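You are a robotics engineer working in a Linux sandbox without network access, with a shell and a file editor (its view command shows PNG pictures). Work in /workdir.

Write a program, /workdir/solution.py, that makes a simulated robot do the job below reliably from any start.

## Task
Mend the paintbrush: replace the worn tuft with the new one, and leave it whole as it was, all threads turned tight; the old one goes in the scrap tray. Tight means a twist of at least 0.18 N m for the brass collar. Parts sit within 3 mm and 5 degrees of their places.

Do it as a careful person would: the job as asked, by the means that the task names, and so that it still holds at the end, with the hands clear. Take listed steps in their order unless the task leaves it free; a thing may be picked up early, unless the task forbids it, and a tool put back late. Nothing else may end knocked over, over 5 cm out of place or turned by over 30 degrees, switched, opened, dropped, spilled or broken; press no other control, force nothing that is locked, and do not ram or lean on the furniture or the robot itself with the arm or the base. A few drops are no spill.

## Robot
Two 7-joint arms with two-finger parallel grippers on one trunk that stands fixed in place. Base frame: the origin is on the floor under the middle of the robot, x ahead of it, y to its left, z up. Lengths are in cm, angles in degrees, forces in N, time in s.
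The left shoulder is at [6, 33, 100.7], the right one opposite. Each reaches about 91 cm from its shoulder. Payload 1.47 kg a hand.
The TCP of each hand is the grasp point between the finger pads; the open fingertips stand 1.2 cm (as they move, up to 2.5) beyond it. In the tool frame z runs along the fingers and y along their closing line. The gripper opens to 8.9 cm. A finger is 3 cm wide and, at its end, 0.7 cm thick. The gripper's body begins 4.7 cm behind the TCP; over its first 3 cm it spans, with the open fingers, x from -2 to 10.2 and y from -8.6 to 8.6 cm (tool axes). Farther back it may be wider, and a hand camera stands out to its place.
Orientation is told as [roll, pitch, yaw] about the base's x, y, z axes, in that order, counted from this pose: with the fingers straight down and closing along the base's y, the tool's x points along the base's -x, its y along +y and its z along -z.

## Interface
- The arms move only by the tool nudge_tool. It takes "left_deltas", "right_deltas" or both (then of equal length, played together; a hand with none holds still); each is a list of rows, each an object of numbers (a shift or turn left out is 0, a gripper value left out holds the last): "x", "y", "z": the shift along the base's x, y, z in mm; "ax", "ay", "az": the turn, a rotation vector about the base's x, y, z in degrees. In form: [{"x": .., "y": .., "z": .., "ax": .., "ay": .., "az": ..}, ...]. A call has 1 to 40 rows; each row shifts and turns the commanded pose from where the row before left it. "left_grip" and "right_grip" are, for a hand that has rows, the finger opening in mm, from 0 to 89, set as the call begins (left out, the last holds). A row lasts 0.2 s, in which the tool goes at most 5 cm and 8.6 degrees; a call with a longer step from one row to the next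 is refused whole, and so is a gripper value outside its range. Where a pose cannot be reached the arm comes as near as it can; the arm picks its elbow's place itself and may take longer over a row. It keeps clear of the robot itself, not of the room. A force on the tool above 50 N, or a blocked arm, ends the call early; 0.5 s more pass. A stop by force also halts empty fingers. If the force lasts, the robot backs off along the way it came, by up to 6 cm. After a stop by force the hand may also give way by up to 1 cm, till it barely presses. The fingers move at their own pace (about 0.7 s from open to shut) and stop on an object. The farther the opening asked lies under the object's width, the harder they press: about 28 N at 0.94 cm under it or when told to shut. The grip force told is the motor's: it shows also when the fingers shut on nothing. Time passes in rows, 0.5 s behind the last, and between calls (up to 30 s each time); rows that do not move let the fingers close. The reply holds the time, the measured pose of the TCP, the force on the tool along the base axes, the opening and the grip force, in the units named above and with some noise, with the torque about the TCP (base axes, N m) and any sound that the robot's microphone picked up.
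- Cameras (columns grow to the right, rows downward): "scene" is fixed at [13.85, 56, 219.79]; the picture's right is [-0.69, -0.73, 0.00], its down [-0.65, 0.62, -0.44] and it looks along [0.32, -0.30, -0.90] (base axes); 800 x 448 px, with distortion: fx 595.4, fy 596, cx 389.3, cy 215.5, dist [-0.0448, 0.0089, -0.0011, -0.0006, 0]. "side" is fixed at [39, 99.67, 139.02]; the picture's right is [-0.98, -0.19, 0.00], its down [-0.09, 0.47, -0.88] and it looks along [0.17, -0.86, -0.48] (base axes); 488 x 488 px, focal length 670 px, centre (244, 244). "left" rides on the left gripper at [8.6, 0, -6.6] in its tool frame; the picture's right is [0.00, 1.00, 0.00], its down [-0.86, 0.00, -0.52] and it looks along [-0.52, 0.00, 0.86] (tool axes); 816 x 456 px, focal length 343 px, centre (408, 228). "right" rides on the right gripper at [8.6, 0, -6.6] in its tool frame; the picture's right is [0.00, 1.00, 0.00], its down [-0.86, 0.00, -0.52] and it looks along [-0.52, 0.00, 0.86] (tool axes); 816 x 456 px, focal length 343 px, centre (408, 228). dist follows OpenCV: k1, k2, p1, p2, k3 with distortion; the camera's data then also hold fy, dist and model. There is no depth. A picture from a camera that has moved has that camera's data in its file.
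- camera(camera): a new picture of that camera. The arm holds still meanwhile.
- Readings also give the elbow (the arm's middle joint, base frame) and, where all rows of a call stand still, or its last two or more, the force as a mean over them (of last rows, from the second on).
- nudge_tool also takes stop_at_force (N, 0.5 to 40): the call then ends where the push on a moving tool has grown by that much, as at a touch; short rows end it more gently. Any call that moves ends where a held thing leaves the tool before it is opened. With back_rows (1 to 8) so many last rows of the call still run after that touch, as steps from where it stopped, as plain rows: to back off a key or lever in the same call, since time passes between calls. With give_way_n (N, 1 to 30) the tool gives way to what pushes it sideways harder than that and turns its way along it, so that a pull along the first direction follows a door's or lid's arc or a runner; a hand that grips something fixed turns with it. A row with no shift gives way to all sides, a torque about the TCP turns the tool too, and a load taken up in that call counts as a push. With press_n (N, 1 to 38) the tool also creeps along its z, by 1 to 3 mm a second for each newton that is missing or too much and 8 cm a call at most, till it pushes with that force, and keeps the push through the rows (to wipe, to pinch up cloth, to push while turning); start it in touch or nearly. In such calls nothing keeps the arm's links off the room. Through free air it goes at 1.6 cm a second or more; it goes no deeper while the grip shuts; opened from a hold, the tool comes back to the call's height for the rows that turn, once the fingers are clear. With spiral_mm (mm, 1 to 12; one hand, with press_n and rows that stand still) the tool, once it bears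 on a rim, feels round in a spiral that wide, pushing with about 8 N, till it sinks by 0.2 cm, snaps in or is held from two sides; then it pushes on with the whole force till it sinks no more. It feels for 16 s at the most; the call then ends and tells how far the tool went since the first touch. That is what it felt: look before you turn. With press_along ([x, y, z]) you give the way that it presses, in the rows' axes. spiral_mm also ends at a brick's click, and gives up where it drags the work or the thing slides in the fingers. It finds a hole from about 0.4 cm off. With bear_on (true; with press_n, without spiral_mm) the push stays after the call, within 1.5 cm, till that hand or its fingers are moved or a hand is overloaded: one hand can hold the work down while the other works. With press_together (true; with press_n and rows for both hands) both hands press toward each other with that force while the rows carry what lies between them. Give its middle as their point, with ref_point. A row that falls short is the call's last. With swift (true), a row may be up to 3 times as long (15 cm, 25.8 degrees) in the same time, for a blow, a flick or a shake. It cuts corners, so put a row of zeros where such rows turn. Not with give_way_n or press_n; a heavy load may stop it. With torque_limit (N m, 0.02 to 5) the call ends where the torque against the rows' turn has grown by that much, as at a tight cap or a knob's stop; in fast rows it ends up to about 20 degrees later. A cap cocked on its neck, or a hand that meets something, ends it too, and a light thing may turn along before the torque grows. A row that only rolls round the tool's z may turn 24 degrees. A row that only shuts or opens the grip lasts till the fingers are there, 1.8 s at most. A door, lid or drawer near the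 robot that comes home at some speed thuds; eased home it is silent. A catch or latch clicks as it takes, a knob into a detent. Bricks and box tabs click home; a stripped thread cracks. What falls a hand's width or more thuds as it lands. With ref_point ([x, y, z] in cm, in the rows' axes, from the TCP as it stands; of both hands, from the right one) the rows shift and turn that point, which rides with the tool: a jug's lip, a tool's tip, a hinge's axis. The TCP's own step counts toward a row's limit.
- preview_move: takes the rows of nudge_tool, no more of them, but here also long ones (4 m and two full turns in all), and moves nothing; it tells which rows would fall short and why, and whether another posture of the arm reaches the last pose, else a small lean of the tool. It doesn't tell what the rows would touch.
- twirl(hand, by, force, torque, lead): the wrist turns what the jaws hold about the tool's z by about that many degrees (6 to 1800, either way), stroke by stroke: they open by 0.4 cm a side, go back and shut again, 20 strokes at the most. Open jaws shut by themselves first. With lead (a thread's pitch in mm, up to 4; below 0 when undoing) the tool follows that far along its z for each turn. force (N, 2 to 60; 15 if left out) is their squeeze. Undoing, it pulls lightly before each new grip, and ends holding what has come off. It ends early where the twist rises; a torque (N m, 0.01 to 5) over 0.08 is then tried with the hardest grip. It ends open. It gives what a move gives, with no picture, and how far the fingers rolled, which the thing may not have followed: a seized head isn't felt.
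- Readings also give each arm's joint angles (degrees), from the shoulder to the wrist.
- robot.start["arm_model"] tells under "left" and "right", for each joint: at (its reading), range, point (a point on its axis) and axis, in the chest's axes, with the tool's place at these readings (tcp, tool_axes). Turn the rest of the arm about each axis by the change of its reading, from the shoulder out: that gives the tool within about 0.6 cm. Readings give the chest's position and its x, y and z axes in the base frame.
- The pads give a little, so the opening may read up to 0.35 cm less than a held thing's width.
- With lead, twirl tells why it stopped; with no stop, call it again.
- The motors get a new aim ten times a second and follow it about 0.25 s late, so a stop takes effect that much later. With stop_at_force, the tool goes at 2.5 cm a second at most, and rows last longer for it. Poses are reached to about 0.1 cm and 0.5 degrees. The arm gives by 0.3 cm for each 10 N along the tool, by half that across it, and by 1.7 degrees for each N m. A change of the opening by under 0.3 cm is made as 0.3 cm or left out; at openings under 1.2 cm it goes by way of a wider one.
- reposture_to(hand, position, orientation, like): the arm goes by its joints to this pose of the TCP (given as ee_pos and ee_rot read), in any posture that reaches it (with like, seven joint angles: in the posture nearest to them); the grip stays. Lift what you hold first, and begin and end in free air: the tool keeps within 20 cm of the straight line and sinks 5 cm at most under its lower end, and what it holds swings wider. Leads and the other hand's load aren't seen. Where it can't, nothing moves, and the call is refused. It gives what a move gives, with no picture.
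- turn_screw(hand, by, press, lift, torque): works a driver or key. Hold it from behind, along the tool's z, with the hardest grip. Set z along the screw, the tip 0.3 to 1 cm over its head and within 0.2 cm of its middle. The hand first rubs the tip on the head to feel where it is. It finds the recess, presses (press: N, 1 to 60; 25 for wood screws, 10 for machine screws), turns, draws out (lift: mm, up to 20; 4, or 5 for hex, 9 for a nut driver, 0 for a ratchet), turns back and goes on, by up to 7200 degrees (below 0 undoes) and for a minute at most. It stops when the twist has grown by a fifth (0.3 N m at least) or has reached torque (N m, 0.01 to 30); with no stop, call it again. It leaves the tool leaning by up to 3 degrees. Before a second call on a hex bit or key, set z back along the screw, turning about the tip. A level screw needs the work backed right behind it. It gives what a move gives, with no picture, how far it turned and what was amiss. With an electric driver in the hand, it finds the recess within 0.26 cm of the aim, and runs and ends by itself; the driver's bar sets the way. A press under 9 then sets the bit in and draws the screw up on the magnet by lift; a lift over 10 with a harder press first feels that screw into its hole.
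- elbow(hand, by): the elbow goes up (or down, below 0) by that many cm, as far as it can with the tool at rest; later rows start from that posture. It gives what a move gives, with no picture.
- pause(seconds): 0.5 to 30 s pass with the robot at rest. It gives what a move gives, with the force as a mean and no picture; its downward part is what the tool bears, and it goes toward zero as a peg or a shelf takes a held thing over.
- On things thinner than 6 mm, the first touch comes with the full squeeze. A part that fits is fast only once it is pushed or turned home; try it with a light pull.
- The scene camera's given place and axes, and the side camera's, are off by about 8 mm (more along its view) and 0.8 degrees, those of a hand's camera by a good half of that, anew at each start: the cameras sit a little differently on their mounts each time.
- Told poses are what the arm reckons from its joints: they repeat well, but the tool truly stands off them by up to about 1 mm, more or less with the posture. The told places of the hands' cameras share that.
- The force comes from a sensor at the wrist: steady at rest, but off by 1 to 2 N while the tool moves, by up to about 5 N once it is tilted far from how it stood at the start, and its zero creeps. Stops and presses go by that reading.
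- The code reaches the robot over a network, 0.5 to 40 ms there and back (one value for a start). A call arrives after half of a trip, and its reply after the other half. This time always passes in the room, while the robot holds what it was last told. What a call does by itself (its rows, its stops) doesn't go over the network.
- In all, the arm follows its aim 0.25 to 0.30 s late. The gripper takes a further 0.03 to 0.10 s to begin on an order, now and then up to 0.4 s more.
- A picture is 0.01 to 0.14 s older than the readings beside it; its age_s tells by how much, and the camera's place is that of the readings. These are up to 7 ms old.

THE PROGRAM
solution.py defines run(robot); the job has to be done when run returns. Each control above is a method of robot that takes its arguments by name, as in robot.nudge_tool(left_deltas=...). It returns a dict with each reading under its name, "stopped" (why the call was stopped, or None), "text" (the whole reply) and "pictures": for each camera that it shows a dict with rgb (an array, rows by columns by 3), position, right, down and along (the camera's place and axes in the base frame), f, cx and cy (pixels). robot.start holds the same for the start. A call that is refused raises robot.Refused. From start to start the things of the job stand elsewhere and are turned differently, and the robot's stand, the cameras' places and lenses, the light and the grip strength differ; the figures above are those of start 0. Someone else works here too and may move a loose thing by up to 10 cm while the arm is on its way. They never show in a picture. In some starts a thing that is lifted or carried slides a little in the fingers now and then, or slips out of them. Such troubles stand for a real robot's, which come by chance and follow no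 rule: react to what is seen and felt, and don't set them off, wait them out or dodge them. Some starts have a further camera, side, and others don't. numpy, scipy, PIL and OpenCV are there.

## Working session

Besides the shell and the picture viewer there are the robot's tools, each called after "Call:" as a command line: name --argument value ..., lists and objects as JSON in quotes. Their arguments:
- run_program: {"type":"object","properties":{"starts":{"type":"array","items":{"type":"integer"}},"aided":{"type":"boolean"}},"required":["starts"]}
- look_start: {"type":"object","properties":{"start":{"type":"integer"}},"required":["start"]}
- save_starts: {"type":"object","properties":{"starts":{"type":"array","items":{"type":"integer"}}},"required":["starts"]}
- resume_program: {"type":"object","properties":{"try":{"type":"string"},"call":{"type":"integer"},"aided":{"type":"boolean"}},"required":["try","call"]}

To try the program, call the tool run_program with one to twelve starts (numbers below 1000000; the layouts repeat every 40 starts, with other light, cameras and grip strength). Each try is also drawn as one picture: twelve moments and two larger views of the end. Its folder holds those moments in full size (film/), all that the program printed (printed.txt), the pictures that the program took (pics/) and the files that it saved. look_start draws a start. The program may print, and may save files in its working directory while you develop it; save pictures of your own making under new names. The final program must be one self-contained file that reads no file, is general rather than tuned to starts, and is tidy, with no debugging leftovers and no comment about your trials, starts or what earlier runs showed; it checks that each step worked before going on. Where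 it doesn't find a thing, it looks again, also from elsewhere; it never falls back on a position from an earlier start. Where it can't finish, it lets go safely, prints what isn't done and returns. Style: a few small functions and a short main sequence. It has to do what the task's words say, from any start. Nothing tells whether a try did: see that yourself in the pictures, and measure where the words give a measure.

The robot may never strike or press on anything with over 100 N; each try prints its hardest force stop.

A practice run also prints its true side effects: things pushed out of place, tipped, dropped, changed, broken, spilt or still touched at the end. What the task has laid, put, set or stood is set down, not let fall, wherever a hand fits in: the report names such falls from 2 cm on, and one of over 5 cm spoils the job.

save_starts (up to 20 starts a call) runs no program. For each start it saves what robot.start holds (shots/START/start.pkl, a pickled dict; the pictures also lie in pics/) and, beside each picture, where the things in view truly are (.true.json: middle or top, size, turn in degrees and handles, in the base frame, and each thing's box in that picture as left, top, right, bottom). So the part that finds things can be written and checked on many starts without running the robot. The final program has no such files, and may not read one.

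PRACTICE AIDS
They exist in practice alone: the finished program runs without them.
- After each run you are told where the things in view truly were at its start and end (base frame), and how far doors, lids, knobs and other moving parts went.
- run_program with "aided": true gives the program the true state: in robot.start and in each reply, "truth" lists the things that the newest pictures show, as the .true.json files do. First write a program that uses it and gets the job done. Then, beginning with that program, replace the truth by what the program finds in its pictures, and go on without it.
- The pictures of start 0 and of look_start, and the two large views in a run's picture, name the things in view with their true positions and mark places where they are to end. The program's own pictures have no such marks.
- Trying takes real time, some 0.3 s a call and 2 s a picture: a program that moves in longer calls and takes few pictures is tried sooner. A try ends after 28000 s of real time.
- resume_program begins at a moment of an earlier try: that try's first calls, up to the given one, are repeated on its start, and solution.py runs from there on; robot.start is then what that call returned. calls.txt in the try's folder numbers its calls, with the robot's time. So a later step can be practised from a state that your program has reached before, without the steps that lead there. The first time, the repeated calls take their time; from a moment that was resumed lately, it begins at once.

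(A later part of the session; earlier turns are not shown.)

View /workdir/s058last.png

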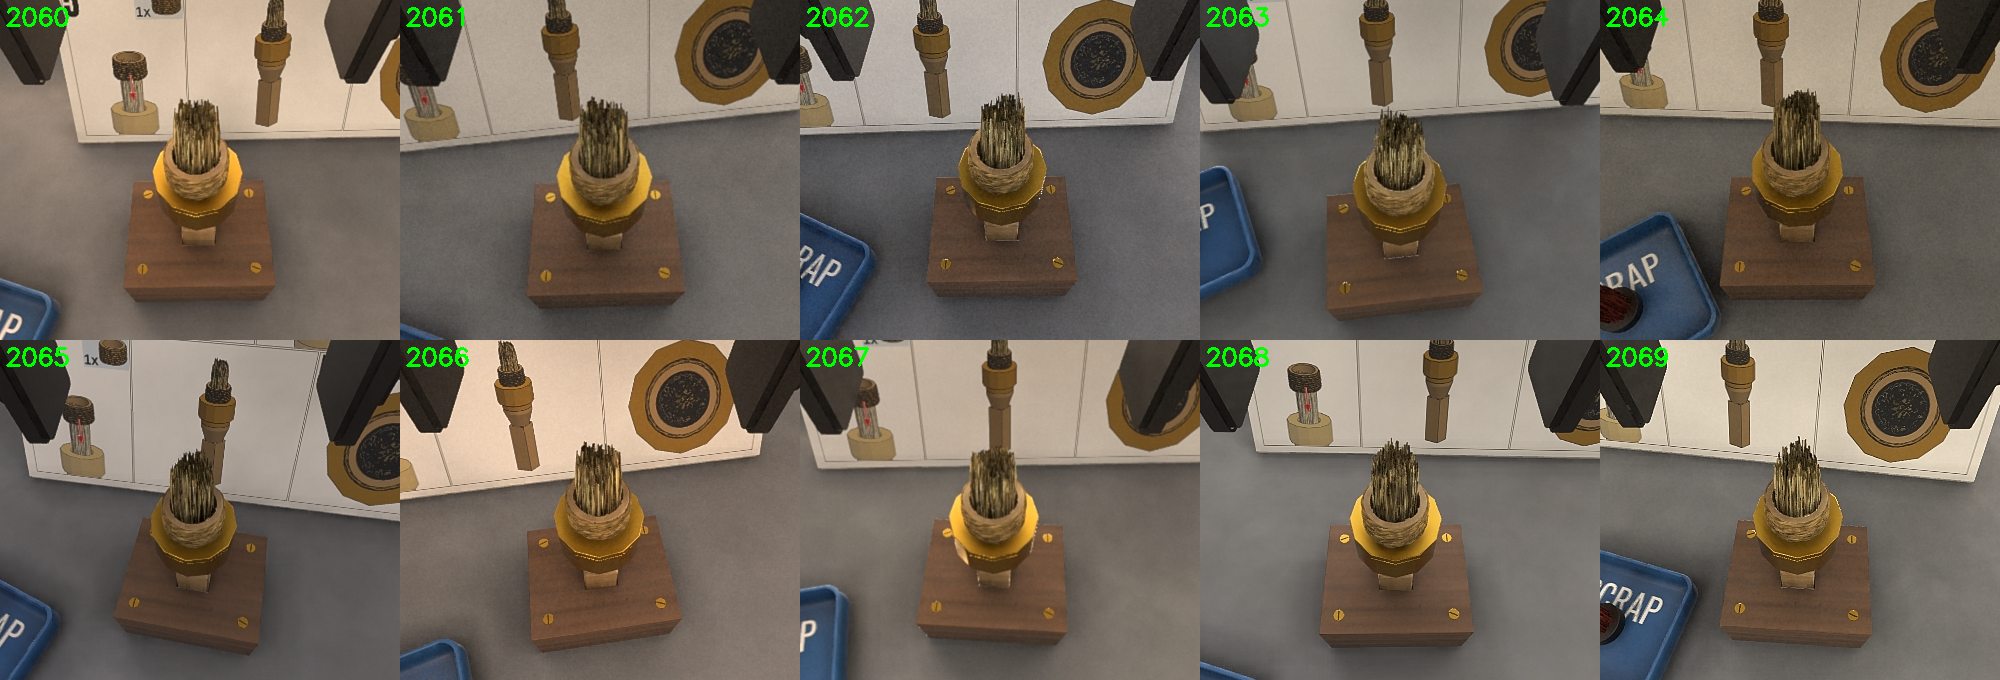

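View /workdir/runs/058_start2066/film.png

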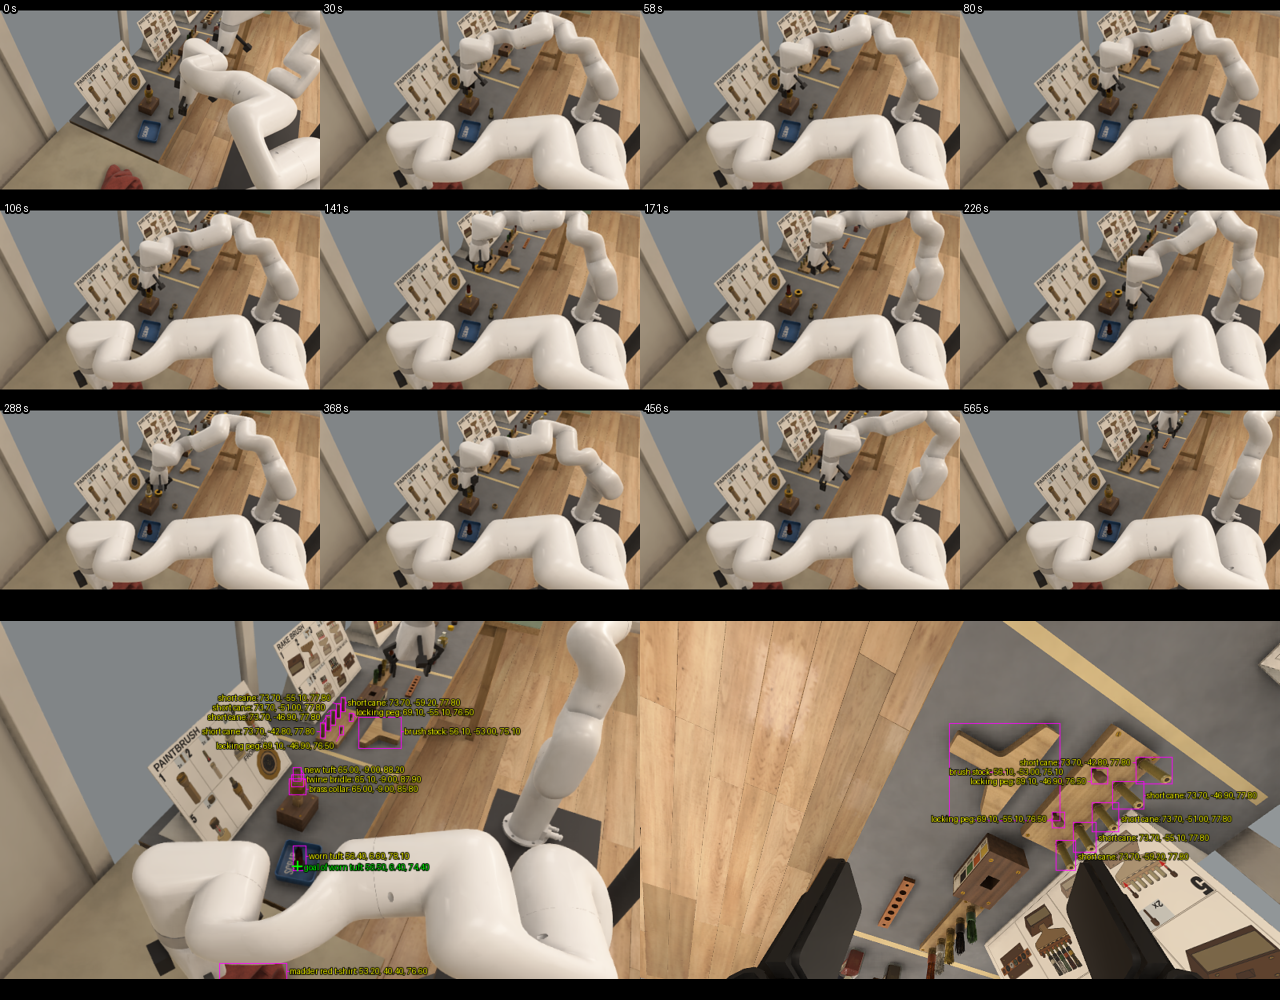

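Call:
run_program --starts '[2070,2071,2072,2073,2074,2075,2076,2077,2078,2079]'

```text
start 2070: the program ran to its end; ended at 449 s after 302 calls; force stops 0; side effects: none; picture: runs/059_start2070/film.png
truly, at the start (base frame, cm): new tuft middle [66.3, -3.8, 77.7], turned -147.0 degrees; twine bridle middle [60.0, -9.0, 87.9], turned -90.0 degrees; brass collar middle [60.0, -9.0, 85.8], turned -90.0 degrees; worn tuft middle [60.0, -9.0, 88.2], turned -90.0 degrees; scrap tray top [56.6, 9.2, 74.4], turned -71.0 degrees; scrap tray middle [56.6, 9.2, 75.3], turned -71.0 degrees; paintbrush handle middle [60.0, -9.0, 79.9], turned -90.0 degrees; madder red t-shirt middle [48.2, 40.4, 76.6], its own corners (two of the hem, then the upper outer ends) [[50.0, 39.6, 74.1], [46.6, 45.5, 74.1], [44.4, 49.1, 74.5], [54.8, 33.1, 74.1]], the middle of its top edge [48.2, 51.9, 74.1], 24% lying open
truly, at the end (base frame, cm): new tuft middle [60.0, -9.0, 88.2], turned 7.0 degrees; twine bridle middle [60.0, -9.0, 87.9], turned -89.0 degrees; brass collar middle [60.0, -9.0, 85.8], turned -96.0 degrees; worn tuft middle [56.6, 9.5, 78.1], turned -76.0 degrees; scrap tray top [56.6, 9.2, 74.4], turned -71.0 degrees; madder red t-shirt middle [48.2, 40.4, 76.6], its own corners (two of the hem, then the upper outer ends) [[50.0, 39.6, 74.1], [46.6, 45.5, 74.1], [44.4, 49.1, 74.5], [54.8, 33.1, 74.1]], the middle of its top edge [48.2, 51.9, 74.1], 24% lying open; brush stock middle [51.1, -53.0, 75.1], turned -90.0 degrees; locking peg middle [64.1, -46.9, 76.5], turned -90.0 degrees; locking peg middle [64.1, -55.1, 76.5], turned -90.0 degrees; short cane middle [68.7, -51.0, 77.8], turned -90.0 degrees; short cane middle [68.7, -46.9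, 77.8], turned -90.0 degrees; short cane middle [68.7, -55.1, 77.8], turned -90.0 degrees; short cane middle [68.7, -42.8, 77.8], turned -90.0 degrees; short cane middle [68.7, -59.2, 77.8], turned -90.0 degrees; rake brush leaflet middle [84.4, -70.0, 87.3], turned -90.0 degrees
The brush is mended.

start 2071: the program ran to its end; ended at 543 s after 337 calls; force stops 0; side effects: none; picture: runs/059_start2071/film.png
truly, at the start (base frame, cm): new tuft middle [69.7, -21.7, 77.7], turned -73.0 degrees; twine bridle middle [60.0, 1.0, 87.9], turned -90.0 degrees; brass collar middle [60.0, 1.0, 85.8], turned -90.0 degrees; worn tuft middle [60.0, 1.0, 88.2], turned -90.0 degrees; scrap tray top [50.4, 12.6, 74.4], turned -126.0 degrees; scrap tray middle [50.4, 12.6, 75.3], turned -126.0 degrees; paintbrush handle middle [60.0, 1.0, 79.9], turned -90.0 degrees; madder red t-shirt middle [48.2, 50.4, 76.6], its own corners (two of the hem, then the upper outer ends) [[50.0, 49.7, 74.1], [46.6, 55.5, 74.1], [44.4, 59.1, 74.5], [54.8, 43.1, 74.1]], the middle of its top edge [48.1, 61.9, 74.1], 24% lying open
truly, at the end (base frame, cm): new tuft middle [60.0, 1.0, 88.2], turned 34.0 degrees; twine bridle middle [59.9, 1.1, 87.9], turned -90.0 degrees; brass collar middle [60.0, 1.0, 85.8], turned 59.0 degrees; worn tuft middle [50.3, 12.7, 78.1], turned 26.0 degrees; scrap tray top [50.4, 12.6, 74.4], turned -126.0 degrees; madder red t-shirt middle [48.2, 50.4, 76.6], its own corners (two of the hem, then the upper outer ends) [[50.0, 49.7, 74.1], [46.6, 55.5, 74.1], [44.4, 59.1, 74.5], [54.8, 43.1, 74.1]], the middle of its top edge [48.1, 61.9, 74.1], 24% lying open; brush stock middle [51.1, -43.0, 75.1], turned -90.0 degrees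; locking peg middle [64.1, -45.1, 76.5], turned -90.0 degrees; short cane middle [68.7, -49.2, 77.8], turned -90.0 degrees; short cane middle [68.7, -45.1, 77.8], turned -90.0 degrees; locking peg middle [64.1, -36.9, 76.5], turned -90.0 degrees; short cane middle [68.7, -41.0, 77.8], turned -90.0 degrees; short cane middle [68.7, -36.9, 77.8], turned -90.0 degrees; short cane middle [68.7, -32.8, 77.8], turned -90.0 degrees; brush yoke middle [52.0, -78.0, 74.5], turned -87.0 degrees; rake brush leaflet middle [84.4, -60.0, 87.3], turned -90.0 degrees
Trying again: the new tuft slipped out.
The brush is mended.

start 2072: the program ran to its end; ended at 524 s after 335 calls; force stops 0; side effects: none; picture: runs/059_start2072/film.png
truly, at the start (base frame, cm): new tuft middle [69.2, -13.5, 77.7], turned 96.0 degrees; twine bridle middle [65.0, 1.0, 87.9], turned -90.0 degrees; brass collar middle [65.0, 1.0, 85.8], turned -90.0 degrees; worn tuft middle [65.0, 1.0, 88.2], turned -90.0 degrees; scrap tray top [59.5, 17.7, 74.4], turned -99.0 degrees; scrap tray middle [59.5, 17.7, 75.3], turned -99.0 degrees; paintbrush handle middle [65.0, 1.0, 79.9], turned -90.0 degrees
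truly, at the end (base frame, cm): new tuft middle [65.0, 1.0, 88.2], turned 105.0 degrees; twine bridle middle [64.9, 1.1, 87.9], turned -101.0 degrees; brass collar middle [65.0, 1.0, 85.8], turned 61.0 degrees; worn tuft middle [59.4, 17.8, 78.1], turned -76.0 degrees; scrap tray top [59.5, 17.7, 74.4], turned -99.0 degrees; madder red t-shirt middle [53.2, 50.4, 76.6], its own corners (two of the hem, then the upper outer ends) [[55.0, 49.6, 74.1], [51.6, 55.5, 74.1], [49.4, 59.1, 74.5], [59.8, 43.1, 74.1]], the middle of its top edge [53.2, 61.9, 74.1], 24% lying open; brush stock middle [56.1, -43.0, 75.1], turned -90.0 degrees; locking peg middle [69.1, -45.1, 76.5], turned -90.0 degrees; locking peg middle [69.1, -36.9, 76.5], turned -90.0 degrees; short cane middle [73.7, -49.2, 77.8], turned -90.0 degrees; short cane middle [73.7, -45.1, 77.8], turned -90.0 degrees; short cane middle [73.7, -41.0, 77.8], turned -90.0 degrees; short cane middle [73.7, -36.9, 77.8], turned -90.0 degrees; short cane middle [73.7, -32.8, 77.8], turned -90.0 degrees; brush yoke middle [57.0, -78.0, 74.5], turned -87.0 degrees; scrap tray middle [59.5, 17.7, 75.3], turned -99.0 degrees
The brush is mended.

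start 2073: the program ran to its end; ended at 464 s after 305 calls; force stops 0; side effects: none; picture: runs/059_start2073/film.png
truly, at the start (base frame, cm): new tuft middle [53.7, -17.0, 77.7], turned -63.0 degrees; twine bridle middle [60.0, -4.0, 87.9], turned -90.0 degrees; brass collar middle [60.0, -4.0, 85.8], turned -90.0 degrees; worn tuft middle [60.0, -4.0, 88.2], turned -90.0 degrees; scrap tray top [51.8, 9.2, 74.4], turned -54.0 degrees; paintbrush handle middle [60.0, -4.0, 79.9], turned -90.0 degrees; scrap tray middle [51.8, 9.2, 75.3], turned -54.0 degrees; locking peg middle [64.1, -41.9, 76.5], turned -90.0 degrees; short cane middle [68.7, -37.8, 77.8], turned -90.0 degrees; brush stock middle [51.1, -48.0, 75.1], turned -90.0 degrees; paintbrush leaflet middle [81.1, -9.9, 87.3], turned -89.0 degrees; short cane middle [68.7, -41.9, 77.8], turned -90.0 degrees
truly, at the end (base frame, cm): new tuft middle [60.0, -4.0, 88.2], turned -54.0 degrees; twine bridle middle [60.1, -3.9, 87.9], turned -90.0 degrees; brass collar middle [60.0, -4.0, 85.8], turned -97.0 degrees; worn tuft middle [51.7, 9.5, 78.1], turned -75.0 degrees; scrap tray top [51.8, 9.2, 74.4], turned -54.0 degrees; madder red t-shirt middle [48.2, 45.4, 76.6], its own corners (two of the hem, then the upper outer ends) [[50.0, 44.7, 74.1], [46.6, 50.5, 74.1], [44.4, 54.1, 74.5], [54.8, 38.1, 74.1]], the middle of its top edge [48.2, 56.9, 74.1], 24% lying open; brush stock middle [51.1, -48.0, 75.1], turned -90.0 degrees; locking peg middle [64.1, -50.1, 76.5], turned -90.0 degrees; locking peg middle [64.1, -41.9, 76.5], turned -90.0 degrees; short cane middle [68.7, -50.1, 77.8], turned -90.0 degrees; short cane middle [68.7, -46.0, 77.8], turned -90.0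 degrees; short cane middle [68.7, -54.2, 77.8], turned -90.0 degrees; short cane middle [68.7, -41.9, 77.8], turned -90.0 degrees; short cane middle [68.7, -37.8, 77.8], turned -90.0 degrees; rake brush leaflet middle [84.4, -65.0, 87.3], turned -90.0 degrees; brush yoke middle [52.0, -83.0, 74.5], turned -87.0 degrees
The brush is mended.

start 2074: the program ran to its end; ended at 450 s after 295 calls; force stops 0; side effects: none; picture: runs/059_start2074/film.png
truly, at the start (base frame, cm): new tuft middle [52.3, 0.2, 77.7], turned 7.0 degrees; twine bridle middle [60.0, -9.0, 87.9], turned -90.0 degrees; brass collar middle [60.0, -9.0, 85.8], turned -90.0 degrees; worn tuft middle [60.0, -9.0, 88.2], turned -90.0 degrees; scrap tray top [61.3, 10.3, 74.4], turned -86.0 degrees; paintbrush handle middle [60.0, -9.0, 79.9], turned -90.0 degrees; scrap tray middle [61.3, 10.3, 75.3], turned -86.0 degrees; madder red t-shirt middle [48.2, 40.4, 76.6], its own corners (two of the hem, then the upper outer ends) [[50.0, 39.7, 74.1], [46.6, 45.5, 74.1], [44.4, 49.1, 74.5], [54.8, 33.1, 74.1]], the middle of its top edge [48.2, 51.9, 74.1], 24% lying open
truly, at the end (base frame, cm): new tuft middle [60.0, -9.0, 88.2], turned -7.0 degrees; twine bridle middle [60.0, -9.0, 87.9], turned -89.0 degrees; brass collar middle [60.0, -9.0, 85.8], turned -96.0 degrees; worn tuft middle [61.9, 10.5, 78.1], turned -76.0 degrees; scrap tray top [61.3, 10.3, 74.4], turned -86.0 degrees; madder red t-shirt middle [48.2, 40.4, 76.6], its own corners (two of the hem, then the upper outer ends) [[50.0, 39.7, 74.1], [46.6, 45.5, 74.1], [44.4, 49.1, 74.5], [54.8, 33.1, 74.1]], the middle of its top edge [48.2, 51.9, 74.1], 24% lying open; brush stock middle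 [51.1, -53.0, 75.1], turned -90.0 degrees; locking peg middle [64.1, -46.9, 76.5], turned -90.0 degrees; locking peg middle [64.1, -55.1, 76.5], turned -90.0 degrees; short cane middle [68.7, -51.0, 77.8], turned -90.0 degrees; short cane middle [68.7, -46.9, 77.8], turned -90.0 degrees; short cane middle [68.7, -55.1, 77.8], turned -90.0 degrees; short cane middle [68.7, -42.8, 77.8], turned -90.0 degrees; short cane middle [68.7, -59.2, 77.8], turned -90.0 degrees; rake brush leaflet middle [84.4, -70.0, 87.3], turned -90.0 degrees
The brush is mended.

start 2075: the program ran to its end; ended at 531 s after 345 calls; force stops 0; side effects: none; picture: runs/059_start2075/film.png
truly, at the start (base frame, cm): new tuft middle [68.7, -6.4, 77.7], turned 140.0 degrees; twine bridle middle [65.0, 6.0, 87.9], turned -90.0 degrees; brass collar middle [65.0, 6.0, 85.8], turned -90.0 degrees; worn tuft middle [65.0, 6.0, 88.2], turned -90.0 degrees; scrap tray top [57.9, 22.7, 74.4], turned -98.0 degrees
truly, at the end (base frame, cm): new tuft middle [65.0, 6.0, 88.2], turned 138.0 degrees; twine bridle middle [65.0, 6.0, 87.9], turned -90.0 degrees; brass collar middle [65.0, 6.0, 85.8], turned 64.0 degrees; worn tuft middle [57.8, 22.8, 78.1], turned -76.0 degrees; scrap tray top [57.9, 22.7, 74.4], turned -98.0 degrees; madder red t-shirt middle [53.2, 55.4, 76.6], its own corners (two of the hem, then the upper outer ends) [[55.0, 54.7, 74.1], [51.6, 60.5, 74.1], [49.4, 64.1, 74.5], [59.8, 48.1, 74.1]], the middle of its top edge [53.1, 66.9, 74.1], 24% lying open; brush stock middle [56.1, -38.0, 75.1], turned -90.0 degrees; locking peg middle [69.1, -40.1, 76.5], turned -90.0 degrees; short cane middle [73.7, -44.2, 77.8], turned -90.0 degrees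; short cane middle [73.7, -40.1, 77.8], turned -90.0 degrees; locking peg middle [69.1, -31.9, 76.5], turned -90.0 degrees; brush yoke middle [57.0, -73.0, 74.5], turned -87.0 degrees; short cane middle [73.7, -36.0, 77.8], turned -90.0 degrees; short cane middle [73.7, -31.9, 77.8], turned -90.0 degrees; scrap tray middle [57.9, 22.7, 75.3], turned -98.0 degrees; short cane middle [73.7, -27.8, 77.8], turned -90.0 degrees
Trying again: the new tuft is not where it was.
The brush is mended.

start 2076: the program ran to its end; ended at 500 s after 314 calls; force stops 0; side effects: none; picture: runs/059_start2076/film.png
truly, at the start (base frame, cm): new tuft middle [59.9, -17.4, 77.7], turned -74.0 degrees; twine bridle middle [60.0, 1.0, 87.9], turned -90.0 degrees; brass collar middle [60.0, 1.0, 85.8], turned -90.0 degrees; worn tuft middle [60.0, 1.0, 88.2], turned -90.0 degrees; scrap tray top [57.0, 19.2, 74.4], turned -78.0 degrees; scrap tray middle [57.0, 19.2, 75.3], turned -78.0 degrees; paintbrush handle middle [60.0, 1.0, 79.9], turned -90.0 degrees; madder red t-shirt middle [48.2, 50.4, 76.6], its own corners (two of the hem, then the upper outer ends) [[50.0, 49.6, 74.1], [46.6, 55.5, 74.1], [44.4, 59.1, 74.5], [54.8, 43.1, 74.1]], the middle of its top edge [48.2, 61.9, 74.1], 24% lying open
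truly, at the end (base frame, cm): new tuft middle [60.0, 1.0, 88.2], turned -62.0 degrees; twine bridle middle [59.9, 0.9, 87.9], turned -89.0 degrees; brass collar middle [60.0, 1.0, 85.8], turned 123.0 degrees; worn tuft middle [57.1, 19.5, 78.1], turned -74.0 degrees; scrap tray top [57.0, 19.2, 74.4], turned -78.0 degrees; madder red t-shirt middle [48.2, 50.4, 76.6], its own corners (two of the hem, then the upper outer ends) [[50.0, 49.6, 74.1], [46.6, 55.5, 74.1], [44.4, 59.1, 74.5], [54.8, 43.1, 74.1]], the middle of its top edge [48.2, 61.9, 74.1], 24% lying open; brush stock middle [51.1, -43.0, 75.1], turned -90.0 degrees; locking peg middle [64.1, -45.1, 76.5], turned -90.0 degrees; short cane middle [68.7, -49.2, 77.8], turned -90.0 degrees; short cane middle [68.7, -45.1, 77.8], turned -90.0 degrees; locking peg middle [64.1, -36.9, 76.5], turned -90.0 degrees; short cane middle [68.7, -41.0, 77.8], turned -90.0 degrees; short cane middle [68.7, -36.9, 77.8], turned -90.0 degrees; short cane middle [68.7, -32.8, 77.8], turned -90.0 degrees; brush yoke middle [52.0, -78.0, 74.5], turned -87.0 degrees; rake brush leaflet middle [84.4, -60.0, 87.3], turned -90.0 degrees
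The brush is mended.

start 2077: the program ran to its end; ended at 455 s after 310 calls; force stops 0; side effects: none; picture: runs/059_start2077/film.png
truly, at the start (base frame, cm): new tuft middle [64.4, -18.4, 77.7], turned -128.0 degrees; twine bridle middle [60.0, -9.0, 87.9], turned -90.0 degrees; brass collar middle [60.0, -9.0, 85.8], turned -90.0 degrees; worn tuft middle [60.0, -9.0, 88.2], turned -90.0 degrees; scrap tray top [49.4, 3.8, 74.4], turned -106.0 degrees; paintbrush handle middle [60.0, -9.0, 79.9], turned -90.0 degrees; scrap tray middle [49.4, 3.8, 75.3], turned -106.0 degrees; brush stock middle [51.1, -53.0, 75.1], turned -90.0 degrees; locking peg middle [64.1, -46.9, 76.5], turned -90.0 degrees; short cane middle [68.7, -42.8, 77.8], turned -90.0 degrees
truly, at the end (base frame, cm): new tuft middle [60.0, -8.9, 88.2], turned -27.0 degrees; twine bridle middle [60.1, -9.0, 87.9], turned -89.0 degrees; brass collar middle [60.0, -9.0, 85.8], turned -96.0 degrees; worn tuft middle [49.3, 3.7, 78.1], turned -73.0 degrees; scrap tray top [49.4, 3.8, 74.4], turned -106.0 degrees; madder red t-shirt middle [48.2, 40.4, 76.6], its own corners (two of the hem, then the upper outer ends) [[50.0, 39.7, 74.1], [46.6, 45.5, 74.1], [44.4, 49.1, 74.5], [54.8, 33.1, 74.1]], the middle of its top edge [48.2, 51.9, 74.1], 24% lying open; brush stock middle [51.1, -53.0, 75.1], turned -90.0 degrees; locking peg middle [64.1, -46.9, 76.5], turned -90.0 degrees; locking peg middle [64.1, -55.1, 76.5], turned -90.0 degrees; short cane middle [68.7, -51.0, 77.8], turned -90.0 degrees; short cane middle [68.7, -46.9, 77.8], turned -90.0 degrees; short cane middle [68.7, -55.1, 77.8], turned -90.0 degrees; short cane middle [68.7, -42.8, 77.8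], turned -90.0 degrees; short cane middle [68.7, -59.2, 77.8], turned -90.0 degrees; rake brush leaflet middle [84.4, -70.0, 87.3], turned -90.0 degrees
The brush is mended.

start 2078: the program ran to its end; ended at 473 s after 314 calls; force stops 0; side effects: none; picture: runs/059_start2078/film.png
truly, at the start (base frame, cm): new tuft middle [45.5, -12.9, 77.7], turned 150.0 degrees; twine bridle middle [60.0, 1.0, 87.9], turned -90.0 degrees; brass collar middle [60.0, 1.0, 85.8], turned -90.0 degrees; worn tuft middle [60.0, 1.0, 88.2], turned -90.0 degrees; scrap tray top [61.5, 20.0, 74.4], turned -93.0 degrees; paintbrush handle middle [60.0, 1.0, 79.9], turned -90.0 degrees; locking peg middle [64.1, -36.9, 76.5], turned -90.0 degrees; short cane middle [68.7, -32.8, 77.8], turned -90.0 degrees; brush stock middle [51.1, -43.0, 75.1], turned -90.0 degrees; short cane middle [68.7, -36.9, 77.8], turned -90.0 degrees; paintbrush leaflet middle [80.2, -8.4, 87.3], turned -86.0 degrees; short cane middle [68.7, -41.0, 77.8], turned -90.0 degrees
truly, at the end (base frame, cm): new tuft middle [60.0, 1.1, 88.2], turned 164.0 degrees; twine bridle middle [60.0, 1.0, 87.9], turned -90.0 degrees; brass collar middle [60.0, 1.0, 85.8], turned 62.0 degrees; worn tuft middle [61.5, 20.2, 78.1], turned -72.0 degrees; scrap tray top [61.5, 20.0, 74.4], turned -93.0 degrees; madder red t-shirt middle [48.2, 50.4, 76.6], its own corners (two of the hem, then the upper outer ends) [[50.0, 49.7, 74.1], [46.6, 55.5, 74.1], [44.4, 59.1, 74.5], [54.8, 43.1, 74.1]], the middle of its top edge [48.1, 61.9, 74.1], 24% lying open; brush stock middle [51.1, -43.0, 75.1], turned -90.0 degrees; locking peg middle [64.1, -45.1, 76.5], turned -90.0 degrees; short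 cane middle [68.7, -49.2, 77.8], turned -90.0 degrees; short cane middle [68.7, -45.1, 77.8], turned -90.0 degrees; locking peg middle [64.1, -36.9, 76.5], turned -90.0 degrees; short cane middle [68.7, -41.0, 77.8], turned -90.0 degrees; short cane middle [68.7, -36.9, 77.8], turned -90.0 degrees; short cane middle [68.7, -32.8, 77.8], turned -90.0 degrees; brush yoke middle [52.0, -78.0, 74.5], turned -87.0 degrees; rake brush leaflet middle [84.4, -60.0, 87.3], turned -90.0 degrees
The brush is mended.

start 2079: the program ran to its end; ended at 503 s after 324 calls; force stops 0; side effects: none; picture: runs/059_start2079/film.png
truly, at the start (base frame, cm): new tuft middle [69.0, -6.9, 77.7], turned 72.0 degrees; twine bridle middle [65.0, 1.0, 87.9], turned -90.0 degrees; brass collar middle [65.0, 1.0, 85.8], turned -90.0 degrees; worn tuft middle [65.0, 1.0, 88.2], turned -90.0 degrees; scrap tray top [62.9, 17.3, 74.4], turned -104.0 degrees; scrap tray middle [62.9, 17.3, 75.3], turned -104.0 degrees; paintbrush handle middle [65.0, 1.0, 79.9], turned -90.0 degrees; madder red t-shirt middle [53.2, 50.4, 76.6], its own corners (two of the hem, then the upper outer ends) [[55.0, 49.6, 74.1], [51.6, 55.5, 74.1], [49.4, 59.1, 74.5], [59.8, 43.1, 74.1]], the middle of its top edge [53.2, 61.9, 74.1], 24% lying open
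truly, at the end (base frame, cm): new tuft middle [65.0, 1.0, 88.2], turned -22.0 degrees; twine bridle middle [65.0, 1.0, 87.9], turned -90.0 degrees; brass collar middle [65.0, 1.0, 85.8], turned 61.0 degrees; worn tuft middle [62.8, 17.5, 78.1], turned -77.0 degrees; scrap tray top [62.9, 17.3, 74.4], turned -104.0 degrees; madder red t-shirt middle [53.2, 50.4, 76.6], its own corners (two of the hem, then the upper outer ends) [[55.0, 49.6, 74.1], [51.6, 55.5, 74.1], [49.4, 59.1, 74.5], [59.8, 43.1, 74.1]], the middle of its top edge [53.2, 61.9, 74.1], 24% lying open; brush stock middle [56.1, -43.0, 75.1], turned -90.0 degrees; locking peg middle [69.1, -45.1, 76.5], turned -90.0 degrees; locking peg middle [69.1, -36.9, 76.5], turned -90.0 degrees; short cane middle [73.7, -49.2, 77.8], turned -90.0 degrees; short cane middle [73.7, -45.1, 77.8], turned -90.0 degrees; short cane middle [73.7, -41.0, 77.8], turned -90.0 degrees; short cane middle [73.7, -36.9, 77.8], turned -90.0 degrees; short cane middle [73.7, -32.8, 77.8], turned -90.0 degrees; brush yoke middle [57.0, -78.0, 74.5], turned -87.0 degrees; rake brush leaflet middle [89.4, -60.0, 87.3], turned -90.0 degrees
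The brush is mended.
```

Call:
run_program --starts '[2080,2081,2082,2083,2084,2085,2086,2087,2088,2089]'

```text
start 2080: the program ran to its end; ended at 484 s after 323 calls; force stops 0; side effects: none; picture: runs/060_start2080/film.png
truly, at the start (base frame, cm): new tuft middle [66.9, 18.0, 77.7], turned -177.0 degrees; twine bridle middle [65.0, 6.0, 87.9], turned -90.0 degrees; brass collar middle [65.0, 6.0, 85.8], turned -90.0 degrees; worn tuft middle [65.0, 6.0, 88.2], turned -90.0 degrees; scrap tray top [56.0, 24.0, 74.4], turned -59.0 degrees; scrap tray middle [56.0, 24.0, 75.3], turned -59.0 degrees; paintbrush handle middle [65.0, 6.0, 79.9], turned -90.0 degrees
truly, at the end (base frame, cm): new tuft middle [65.0, 6.0, 88.2], turned 70.0 degrees; twine bridle middle [65.1, 6.0, 87.9], turned -90.0 degrees; brass collar middle [65.0, 6.0, 85.8], turned 64.0 degrees; worn tuft middle [56.1, 24.1, 78.1], turned -76.0 degrees; scrap tray top [56.0, 24.0, 74.4], turned -59.0 degrees; madder red t-shirt middle [53.2, 55.4, 76.6], its own corners (two of the hem, then the upper outer ends) [[55.0, 54.6, 74.1], [51.6, 60.5, 74.1], [49.4, 64.1, 74.5], [59.8, 48.1, 74.1]], the middle of its top edge [53.2, 66.9, 74.1], 24% lying open; brush stock middle [56.1, -38.0, 75.1], turned -90.0 degrees; locking peg middle [69.1, -40.1, 76.5], turned -90.0 degrees; short cane middle [73.7, -44.2, 77.8], turned -90.0 degrees; short cane middle [73.7, -40.1, 77.8], turned -90.0 degrees; locking peg middle [69.1, -31.9, 76.5], turned -90.0 degrees; brush yoke middle [57.0, -73.0, 74.5], turned -87.0 degrees; short cane middle [73.7, -36.0, 77.8], turned -90.0 degrees; scrap tray middle [56.0, 24.0, 75.3], turned -59.0 degrees; short cane middle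 [73.7, -31.9, 77.8], turned -90.0 degrees; short cane middle [73.7, -27.8, 77.8], turned -90.0 degrees
The brush is mended.

start 2081: the program ran to its end; ended at 552 s after 354 calls; force stops 0; side effects: none; picture: runs/060_start2081/film.png
truly, at the start (base frame, cm): new tuft middle [66.2, -15.5, 77.7], turned -69.0 degrees; twine bridle middle [60.0, 6.0, 87.9], turned -90.0 degrees; brass collar middle [60.0, 6.0, 85.8], turned -90.0 degrees; worn tuft middle [60.0, 6.0, 88.2], turned -90.0 degrees; scrap tray top [62.7, 25.1, 74.4], turned -86.0 degrees; paintbrush handle middle [60.0, 6.0, 79.9], turned -90.0 degrees
truly, at the end (base frame, cm): new tuft middle [60.0, 6.0, 88.2], turned -51.0 degrees; twine bridle middle [59.9, 5.9, 87.9], turned -96.0 degrees; brass collar middle [60.0, 6.0, 85.8], turned 63.0 degrees; worn tuft middle [62.7, 25.2, 78.1], turned -71.0 degrees; scrap tray top [62.7, 25.1, 74.4], turned -86.0 degrees; madder red t-shirt middle [48.2, 55.4, 76.6], its own corners (two of the hem, then the upper outer ends) [[50.0, 54.7, 74.1], [46.6, 60.5, 74.1], [44.4, 64.1, 74.5], [54.8, 48.1, 74.1]], the middle of its top edge [48.1, 66.9, 74.1], 24% lying open; brush stock middle [51.1, -38.0, 75.1], turned -90.0 degrees; locking peg middle [64.1, -40.1, 76.5], turned -90.0 degrees; short cane middle [68.7, -44.2, 77.8], turned -90.0 degrees; short cane middle [68.7, -40.1, 77.8], turned -90.0 degrees; locking peg middle [64.1, -31.9, 76.5], turned -90.0 degrees; short cane middle [68.7, -36.0, 77.8], turned -90.0 degrees; short cane middle [68.7, -31.9, 77.8], turned -90.0 degrees; brush yoke middle [52.0, -73.0, 74.5], turned -87.0 degrees; short cane middle [68.7, -27.8, 77.8], turned -90.0 degrees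; scrap tray middle [62.7, 25.1, 75.3], turned -86.0 degrees
Trying again: the twine bridle is not where it was.
The brush is mended.

start 2082: the program ran to its end; ended at 515 s after 339 calls; force stops 0; side effects: none; picture: runs/060_start2082/film.png
truly, at the start (base frame, cm): new tuft middle [53.4, -15.3, 77.7], turned -172.0 degrees; twine bridle middle [60.0, 1.0, 87.9], turned -90.0 degrees; brass collar middle [60.0, 1.0, 85.8], turned -90.0 degrees; worn tuft middle [60.0, 1.0, 88.2], turned -90.0 degrees; scrap tray top [51.7, 13.1, 74.4], turned -110.0 degrees; scrap tray middle [51.7, 13.1, 75.3], turned -110.0 degrees; paintbrush handle middle [60.0, 1.0, 79.9], turned -90.0 degrees
truly, at the end (base frame, cm): new tuft middle [60.0, 1.0, 88.2], turned -169.0 degrees; twine bridle middle [60.0, 1.0, 87.9], turned -46.0 degrees; brass collar middle [60.0, 1.0, 85.8], turned 78.0 degrees; worn tuft middle [51.8, 13.1, 78.1], turned -82.0 degrees; scrap tray top [51.7, 13.1, 74.4], turned -110.0 degrees; madder red t-shirt middle [48.2, 50.4, 76.6], its own corners (two of the hem, then the upper outer ends) [[50.0, 49.6, 74.1], [46.6, 55.5, 74.1], [44.4, 59.1, 74.5], [54.8, 43.1, 74.1]], the middle of its top edge [48.2, 61.9, 74.1], 24% lying open; brush stock middle [51.1, -43.0, 75.1], turned -90.0 degrees; locking peg middle [64.1, -45.1, 76.5], turned -90.0 degrees; short cane middle [68.7, -49.2, 77.8], turned -90.0 degrees; short cane middle [68.7, -45.1, 77.8], turned -90.0 degrees; locking peg middle [64.1, -36.9, 76.5], turned -90.0 degrees; short cane middle [68.7, -41.0, 77.8], turned -90.0 degrees; short cane middle [68.7, -36.9, 77.8], turned -90.0 degrees; short cane middle [68.7, -32.8, 77.8], turned -90.0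 degrees; brush yoke middle [52.0, -78.0, 74.5], turned -87.0 degrees; rake brush leaflet middle [84.4, -60.0, 87.3], turned -90.0 degrees
Trying again: the twine bridle is not where it was.
The brush is mended.

start 2083: the program ran to its end; ended at 478 s after 329 calls; force stops 0; side effects: none; picture: runs/060_start2083/film.png
truly, at the start (base frame, cm): new tuft middle [57.0, 11.2, 77.7], turned 137.0 degrees; twine bridle middle [65.0, 1.0, 87.9], turned -90.0 degrees; brass collar middle [65.0, 1.0, 85.8], turned -90.0 degrees; worn tuft middle [65.0, 1.0, 88.2], turned -90.0 degrees; scrap tray top [67.1, 19.8, 74.4], turned -92.0 degrees
truly, at the end (base frame, cm): new tuft middle [65.0, 1.0, 88.2], turned 130.0 degrees; twine bridle middle [65.0, 1.1, 87.9], turned -90.0 degrees; brass collar middle [65.0, 1.0, 85.8], turned 60.0 degrees; worn tuft middle [67.3, 19.9, 78.1], turned -73.0 degrees; scrap tray top [67.1, 19.8, 74.4], turned -92.0 degrees; madder red t-shirt middle [53.2, 50.4, 76.6], its own corners (two of the hem, then the upper outer ends) [[55.0, 49.6, 74.1], [51.6, 55.5, 74.1], [49.4, 59.1, 74.5], [59.8, 43.1, 74.1]], the middle of its top edge [53.2, 61.9, 74.1], 24% lying open; brush stock middle [56.1, -43.0, 75.1], turned -90.0 degrees; locking peg middle [69.1, -45.1, 76.5], turned -90.0 degrees; locking peg middle [69.1, -36.9, 76.5], turned -90.0 degrees; short cane middle [73.7, -49.2, 77.8], turned -90.0 degrees; short cane middle [73.7, -45.1, 77.8], turned -90.0 degrees; short cane middle [73.7, -41.0, 77.8], turned -90.0 degrees; short cane middle [73.7, -36.9, 77.8], turned -90.0 degrees; short cane middle [73.7, -32.8, 77.8], turned -90.0 degrees; brush yoke middle [57.0, -78.0, 74.5], turned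 -87.0 degrees; scrap tray middle [67.1, 19.8, 75.3], turned -92.0 degrees
The brush is mended.

start 2084: the program ran to its end; ended at 521 s after 330 calls; force stops 0; side effects: none; picture: runs/060_start2084/film.png
truly, at the start (base frame, cm): new tuft middle [63.9, -10.8, 77.7], turned 116.0 degrees; twine bridle middle [60.0, 1.0, 87.9], turned -90.0 degrees; brass collar middle [60.0, 1.0, 85.8], turned -90.0 degrees; worn tuft middle [60.0, 1.0, 88.2], turned -90.0 degrees; scrap tray top [64.5, 17.0, 74.4], turned -115.0 degrees; paintbrush handle middle [60.0, 1.0, 79.9], turned -90.0 degrees; scrap tray middle [64.5, 17.0, 75.3], turned -115.0 degrees; madder red t-shirt middle [48.2, 50.4, 76.6], its own corners (two of the hem, then the upper outer ends) [[50.0, 49.7, 74.1], [46.6, 55.5, 74.1], [44.4, 59.1, 74.5], [54.8, 43.1, 74.1]], the middle of its top edge [48.1, 61.9, 74.1], 24% lying open; locking peg middle [64.1, -36.9, 76.5], turned -90.0 degrees; short cane middle [68.7, -32.8, 77.8], turned -90.0 degrees; brush stock middle [51.1, -43.0, 75.1], turned -90.0 degrees; short cane middle [68.7, -36.9, 77.8], turned -90.0 degrees
truly, at the end (base frame, cm): new tuft middle [60.0, 1.1, 88.2], turned 125.0 degrees; twine bridle middle [59.9, 1.1, 87.9], turned -90.0 degrees; brass collar middle [60.0, 1.0, 85.8], turned 58.0 degrees; worn tuft middle [64.5, 17.0, 78.1], turned -24.0 degrees; scrap tray top [64.5, 17.0, 74.4], turned -115.0 degrees; madder red t-shirt middle [48.2, 50.4, 76.6], its own corners (two of the hem, then the upper outer ends) [[50.0, 49.7, 74.1], [46.6, 55.5, 74.1], [44.4, 59.1, 74.5], [54.8, 43.1, 74.1]], the middle of its top edge [48.1, 61.9, 74.1], 24% lying open; brush stock middle [51.1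, -43.0, 75.1], turned -90.0 degrees; locking peg middle [64.1, -45.1, 76.5], turned -90.0 degrees; short cane middle [68.7, -49.2, 77.8], turned -90.0 degrees; short cane middle [68.7, -45.1, 77.8], turned -90.0 degrees; locking peg middle [64.1, -36.9, 76.5], turned -90.0 degrees; short cane middle [68.7, -41.0, 77.8], turned -90.0 degrees; short cane middle [68.7, -36.9, 77.8], turned -90.0 degrees; short cane middle [68.7, -32.8, 77.8], turned -90.0 degrees; brush yoke middle [52.0, -78.0, 74.5], turned -87.0 degrees; rake brush leaflet middle [84.4, -60.0, 87.3], turned -90.0 degrees
The brush is mended.

start 2085: the program ran to its end; ended at 540 s after 345 calls; force stops 0; side effects: none; picture: runs/060_start2085/film.png
truly, at the start (base frame, cm): new tuft middle [62.1, -14.1, 77.7], turned -10.0 degrees; twine bridle middle [60.0, 1.0, 87.9], turned -90.0 degrees; brass collar middle [60.0, 1.0, 85.8], turned -90.0 degrees; worn tuft middle [60.0, 1.0, 88.2], turned -90.0 degrees; scrap tray top [49.1, 15.5, 74.4], turned -74.0 degrees; scrap tray middle [49.1, 15.5, 75.3], turned -74.0 degrees; paintbrush handle middle [60.0, 1.0, 79.9], turned -90.0 degrees; brush stock middle [51.1, -43.0, 75.1], turned -90.0 degrees; locking peg middle [64.1, -36.9, 76.5], turned -90.0 degrees; short cane middle [68.7, -32.8, 77.8], turned -90.0 degrees; short cane middle [68.7, -36.9, 77.8], turned -90.0 degrees; madder red t-shirt middle [48.2, 50.4, 76.6], its own corners (two of the hem, then the upper outer ends) [[50.0, 49.7, 74.1], [46.6, 55.5, 74.1], [44.4, 59.1, 74.5], [54.8, 43.1, 74.1]], the middle of its top edge [48.1, 61.9, 74.1], 24% lying open; locking peg middle [64.1, -45.1, 76.5], turned -90.0 degrees; short cane middle [68.7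, -41.0, 77.8], turned -90.0 degrees
truly, at the end (base frame, cm): new tuft middle [60.0, 1.0, 88.2], turned 2.0 degrees; twine bridle middle [60.0, 1.0, 87.9], turned -67.0 degrees; brass collar middle [60.0, 1.0, 85.8], turned 59.0 degrees; worn tuft middle [48.9, 15.5, 78.1], turned -82.0 degrees; scrap tray top [49.1, 15.5, 74.4], turned -74.0 degrees; madder red t-shirt middle [48.2, 50.4, 76.6], its own corners (two of the hem, then the upper outer ends) [[50.0, 49.7, 74.1], [46.6, 55.5, 74.1], [44.4, 59.1, 74.5], [54.8, 43.1, 74.1]], the middle of its top edge [48.1, 61.9, 74.1], 24% lying open; brush stock middle [51.1, -43.0, 75.1], turned -90.0 degrees; locking peg middle [64.1, -45.1, 76.5], turned -90.0 degrees; short cane middle [68.7, -49.2, 77.8], turned -90.0 degrees; short cane middle [68.7, -45.1, 77.8], turned -90.0 degrees; locking peg middle [64.1, -36.9, 76.5], turned -90.0 degrees; short cane middle [68.7, -41.0, 77.8], turned -90.0 degrees; short cane middle [68.7, -36.9, 77.8], turned -90.0 degrees; short cane middle [68.7, -32.8, 77.8], turned -90.0 degrees; brush yoke middle [52.0, -78.0, 74.5], turned -87.0 degrees; rake brush leaflet middle [84.4, -60.0, 87.3], turned -90.0 degrees
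Trying again: the twine bridle is not where it was.
The brush is mended.

start 2086: the program ran to its end; ended at 443 s after 295 calls; force stops 0; side effects: none; picture: runs/060_start2086/film.png
truly, at the start (base frame, cm): new tuft middle [72.1, -24.6, 77.7], turned -165.0 degrees; twine bridle middle [65.0, -4.0, 87.9], turned -90.0 degrees; brass collar middle [65.0, -4.0, 85.8], turned -90.0 degrees; worn tuft middle [65.0, -4.0, 88.2], turned -90.0 degrees; scrap tray top [59.8, 12.1, 74.4], turned -93.0 degrees; scrap tray middle [59.8, 12.1, 75.3], turned -93.0 degrees; paintbrush handle middle [65.0, -4.0, 79.9], turned -90.0 degrees; madder red t-shirt middle [53.2, 45.4, 76.6], its own corners (two of the hem, then the upper outer ends) [[55.0, 44.7, 74.1], [51.6, 50.5, 74.1], [49.4, 54.1, 74.5], [59.8, 38.1, 74.1]], the middle of its top edge [53.2, 56.9, 74.1], 24% lying open
truly, at the end (base frame, cm): new tuft middle [65.0, -3.9, 88.2], turned -147.0 degrees; twine bridle middle [65.0, -4.0, 87.9], turned -90.0 degrees; brass collar middle [65.0, -4.0, 85.8], turned -94.0 degrees; worn tuft middle [59.6, 12.2, 78.1], turned -76.0 degrees; scrap tray top [59.8, 12.1, 74.4], turned -93.0 degrees; madder red t-shirt middle [53.2, 45.4, 76.6], its own corners (two of the hem, then the upper outer ends) [[55.0, 44.7, 74.1], [51.6, 50.5, 74.1], [49.4, 54.1, 74.5], [59.8, 38.1, 74.1]], the middle of its top edge [53.2, 56.9, 74.1], 24% lying open; brush stock middle [56.1, -48.0, 75.1], turned -90.0 degrees; locking peg middle [69.1, -50.1, 76.5], turned -90.0 degrees; locking peg middle [69.1, -41.9, 76.5], turned -90.0 degrees; short cane middle [73.7, -50.1, 77.8], turned -90.0 degrees; short cane middle [73.7, -46.0, 77.8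], turned -90.0 degrees; short cane middle [73.7, -54.2, 77.8], turned -90.0 degrees; short cane middle [73.7, -41.9, 77.8], turned -90.0 degrees; short cane middle [73.7, -37.8, 77.8], turned -90.0 degrees; brush yoke middle [57.0, -83.0, 74.5], turned -87.0 degrees
The brush is mended.

start 2087: the program ran to its end; ended at 523 s after 330 calls; force stops 0; side effects: none; picture: runs/060_start2087/film.png
truly, at the start (base frame, cm): new tuft middle [60.5, 10.1, 77.7], turned -170.0 degrees; twine bridle middle [60.0, 1.0, 87.9], turned -90.0 degrees; brass collar middle [60.0, 1.0, 85.8], turned -90.0 degrees; worn tuft middle [60.0, 1.0, 88.2], turned -90.0 degrees; scrap tray top [57.8, -13.2, 74.4], turned -160.0 degrees; scrap tray middle [57.8, -13.2, 75.3], turned -160.0 degrees; paintbrush handle middle [60.0, 1.0, 79.9], turned -90.0 degrees; brush stock middle [51.1, -43.0, 75.1], turned -90.0 degrees; locking peg middle [64.1, -36.9, 76.5], turned -90.0 degrees; short cane middle [68.7, -32.8, 77.8], turned -90.0 degrees; short cane middle [68.7, -36.9, 77.8], turned -90.0 degrees
truly, at the end (base frame, cm): new tuft middle [60.0, 1.1, 88.2], turned -69.0 degrees; twine bridle middle [59.9, 1.1, 87.9], turned -89.0 degrees; brass collar middle [60.0, 1.0, 85.8], turned 59.0 degrees; worn tuft middle [57.5, -13.2, 78.1], turned -141.0 degrees; scrap tray top [57.8, -13.2, 74.4], turned -160.0 degrees; madder red t-shirt middle [48.2, 50.4, 76.6], its own corners (two of the hem, then the upper outer ends) [[50.0, 49.7, 74.1], [46.6, 55.5, 74.1], [44.4, 59.1, 74.5], [54.8, 43.1, 74.1]], the middle of its top edge [48.1, 61.9, 74.1], 24% lying open; brush stock middle [51.1, -43.0, 75.1], turned -90.0 degrees; locking peg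 middle [64.1, -45.1, 76.5], turned -90.0 degrees; short cane middle [68.7, -49.2, 77.8], turned -90.0 degrees; short cane middle [68.7, -45.1, 77.8], turned -90.0 degrees; locking peg middle [64.1, -36.9, 76.5], turned -90.0 degrees; short cane middle [68.7, -41.0, 77.8], turned -90.0 degrees; short cane middle [68.7, -36.9, 77.8], turned -90.0 degrees; short cane middle [68.7, -32.8, 77.8], turned -90.0 degrees; brush yoke middle [52.0, -78.0, 74.5], turned -87.0 degrees; rake brush leaflet middle [84.4, -60.0, 87.3], turned -90.0 degrees
The brush is mended.

start 2088: the program ran to its end; ended at 550 s after 352 calls; force stops 0; side effects: none; picture: runs/060_start2088/film.png
truly, at the start (base frame, cm): new tuft middle [59.4, -12.2, 77.7], turned 155.0 degrees; twine bridle middle [65.0, -4.0, 87.9], turned -90.0 degrees; brass collar middle [65.0, -4.0, 85.8], turned -90.0 degrees; worn tuft middle [65.0, -4.0, 88.2], turned -90.0 degrees; scrap tray top [68.5, 11.5, 74.4], turned -114.0 degrees; paintbrush handle middle [65.0, -4.0, 79.9], turned -90.0 degrees; scrap tray middle [68.5, 11.5, 75.3], turned -114.0 degrees; madder red t-shirt middle [53.2, 45.4, 76.6], its own corners (two of the hem, then the upper outer ends) [[55.0, 44.7, 74.1], [51.6, 50.5, 74.1], [49.4, 54.1, 74.5], [59.8, 38.1, 74.1]], the middle of its top edge [53.2, 56.9, 74.1], 24% lying open
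truly, at the end (base frame, cm): new tuft middle [65.0, -4.0, 88.2], turned 66.0 degrees; twine bridle middle [64.9, -4.0, 87.9], turned -90.0 degrees; brass collar middle [65.0, -4.0, 85.8], turned -19.0 degrees; worn tuft middle [68.7, 11.5, 78.1], turned -77.0 degrees; scrap tray top [68.5, 11.5, 74.4], turned -114.0 degrees; madder red t-shirt middle [53.2, 45.4, 76.6], its own corners (two of the hem, then the upper outer ends) [[55.0, 44.7, 74.1], [51.6, 50.5, 74.1], [49.4, 54.1, 74.5], [59.8, 38.1, 74.1]], the middle of its top edge [53.2, 56.9, 74.1], 24% lying open; brush stock middle [56.1, -48.0, 75.1], turned -90.0 degrees; locking peg middle [69.1, -50.1, 76.5], turned -90.0 degrees; locking peg middle [69.1, -41.9, 76.5], turned -90.0 degrees; short cane middle [73.7, -50.1, 77.8], turned -90.0 degrees; short cane middle [73.7, -46.0, 77.8], turned -90.0 degrees; short cane middle [73.7, -54.2, 77.8], turned -90.0 degrees; short cane middle [73.7, -41.9, 77.8], turned -90.0 degrees; short cane middle [73.7, -37.8, 77.8], turned -90.0 degrees; brush yoke middle [57.0, -83.0, 74.5], turned -87.0 degrees
Trying again: the brass collar is not squarely between the fingers.
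The brush is mended.

start 2089: the program ran to its end; ended at 489 s after 325 calls; force stops 0; side effects: none; picture: runs/060_start2089/film.png
truly, at the start (base frame, cm): new tuft middle [67.5, 13.0, 77.7], turned 5.0 degrees; twine bridle middle [60.0, 11.0, 87.9], turned -90.0 degrees; brass collar middle [60.0, 11.0, 85.8], turned -90.0 degrees; worn tuft middle [60.0, 11.0, 88.2], turned -90.0 degrees; scrap tray top [55.7, 23.7, 74.4], turned -63.0 degrees; paintbrush handle middle [60.0, 11.0, 79.9], turned -90.0 degrees; scrap tray middle [55.7, 23.7, 75.3], turned -63.0 degrees; locking peg middle [64.1, -26.9, 76.5], turned -90.0 degrees; brush stock middle [51.1, -33.0, 75.1], turned -90.0 degrees; short cane middle [68.7, -22.8, 77.8], turned -90.0 degrees
truly, at the end (base frame, cm): new tuft middle [60.0, 11.0, 88.2], turned -172.0 degrees; twine bridle middle [59.9, 11.1, 87.9], turned -92.0 degrees; brass collar middle [60.0, 11.0, 85.8], turned 66.0 degrees; worn tuft middle [55.6, 23.9, 78.1], turned -78.0 degrees; scrap tray top [55.7, 23.7, 74.4], turned -63.0 degrees; madder red t-shirt middle [48.2, 60.4, 76.6], its own corners (two of the hem, then the upper outer ends) [[50.0, 59.7, 74.1], [46.6, 65.5, 74.1], [44.4, 69.1, 74.5], [54.8, 53.1, 74.1]], the middle of its top edge [48.1, 71.9, 74.1], 24% lying open; locking peg middle [64.1, -35.1, 76.5], turned -90.0 degrees; brush stock middle [51.1, -33.0, 75.1], turned -90.0 degrees; short cane middle [68.7, -39.2, 77.8], turned -90.0 degrees; brush yoke middle [52.0, -68.0, 74.5], turned -87.0 degrees; short cane middle [68.7, -35.1, 77.8], turned -90.0 degrees; short cane middle [68.7, -31.0, 77.8], turned -90.0 degrees; locking peg middle [64.1, -26.9, 76.5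], turned -90.0 degrees; scrap tray middle [55.7, 23.7, 75.3], turned -63.0 degrees; short cane middle [68.7, -26.9, 77.8], turned -90.0 degrees; rake brush leaflet middle [84.4, -50.0, 87.3], turned -90.0 degrees
The brush is mended.
```

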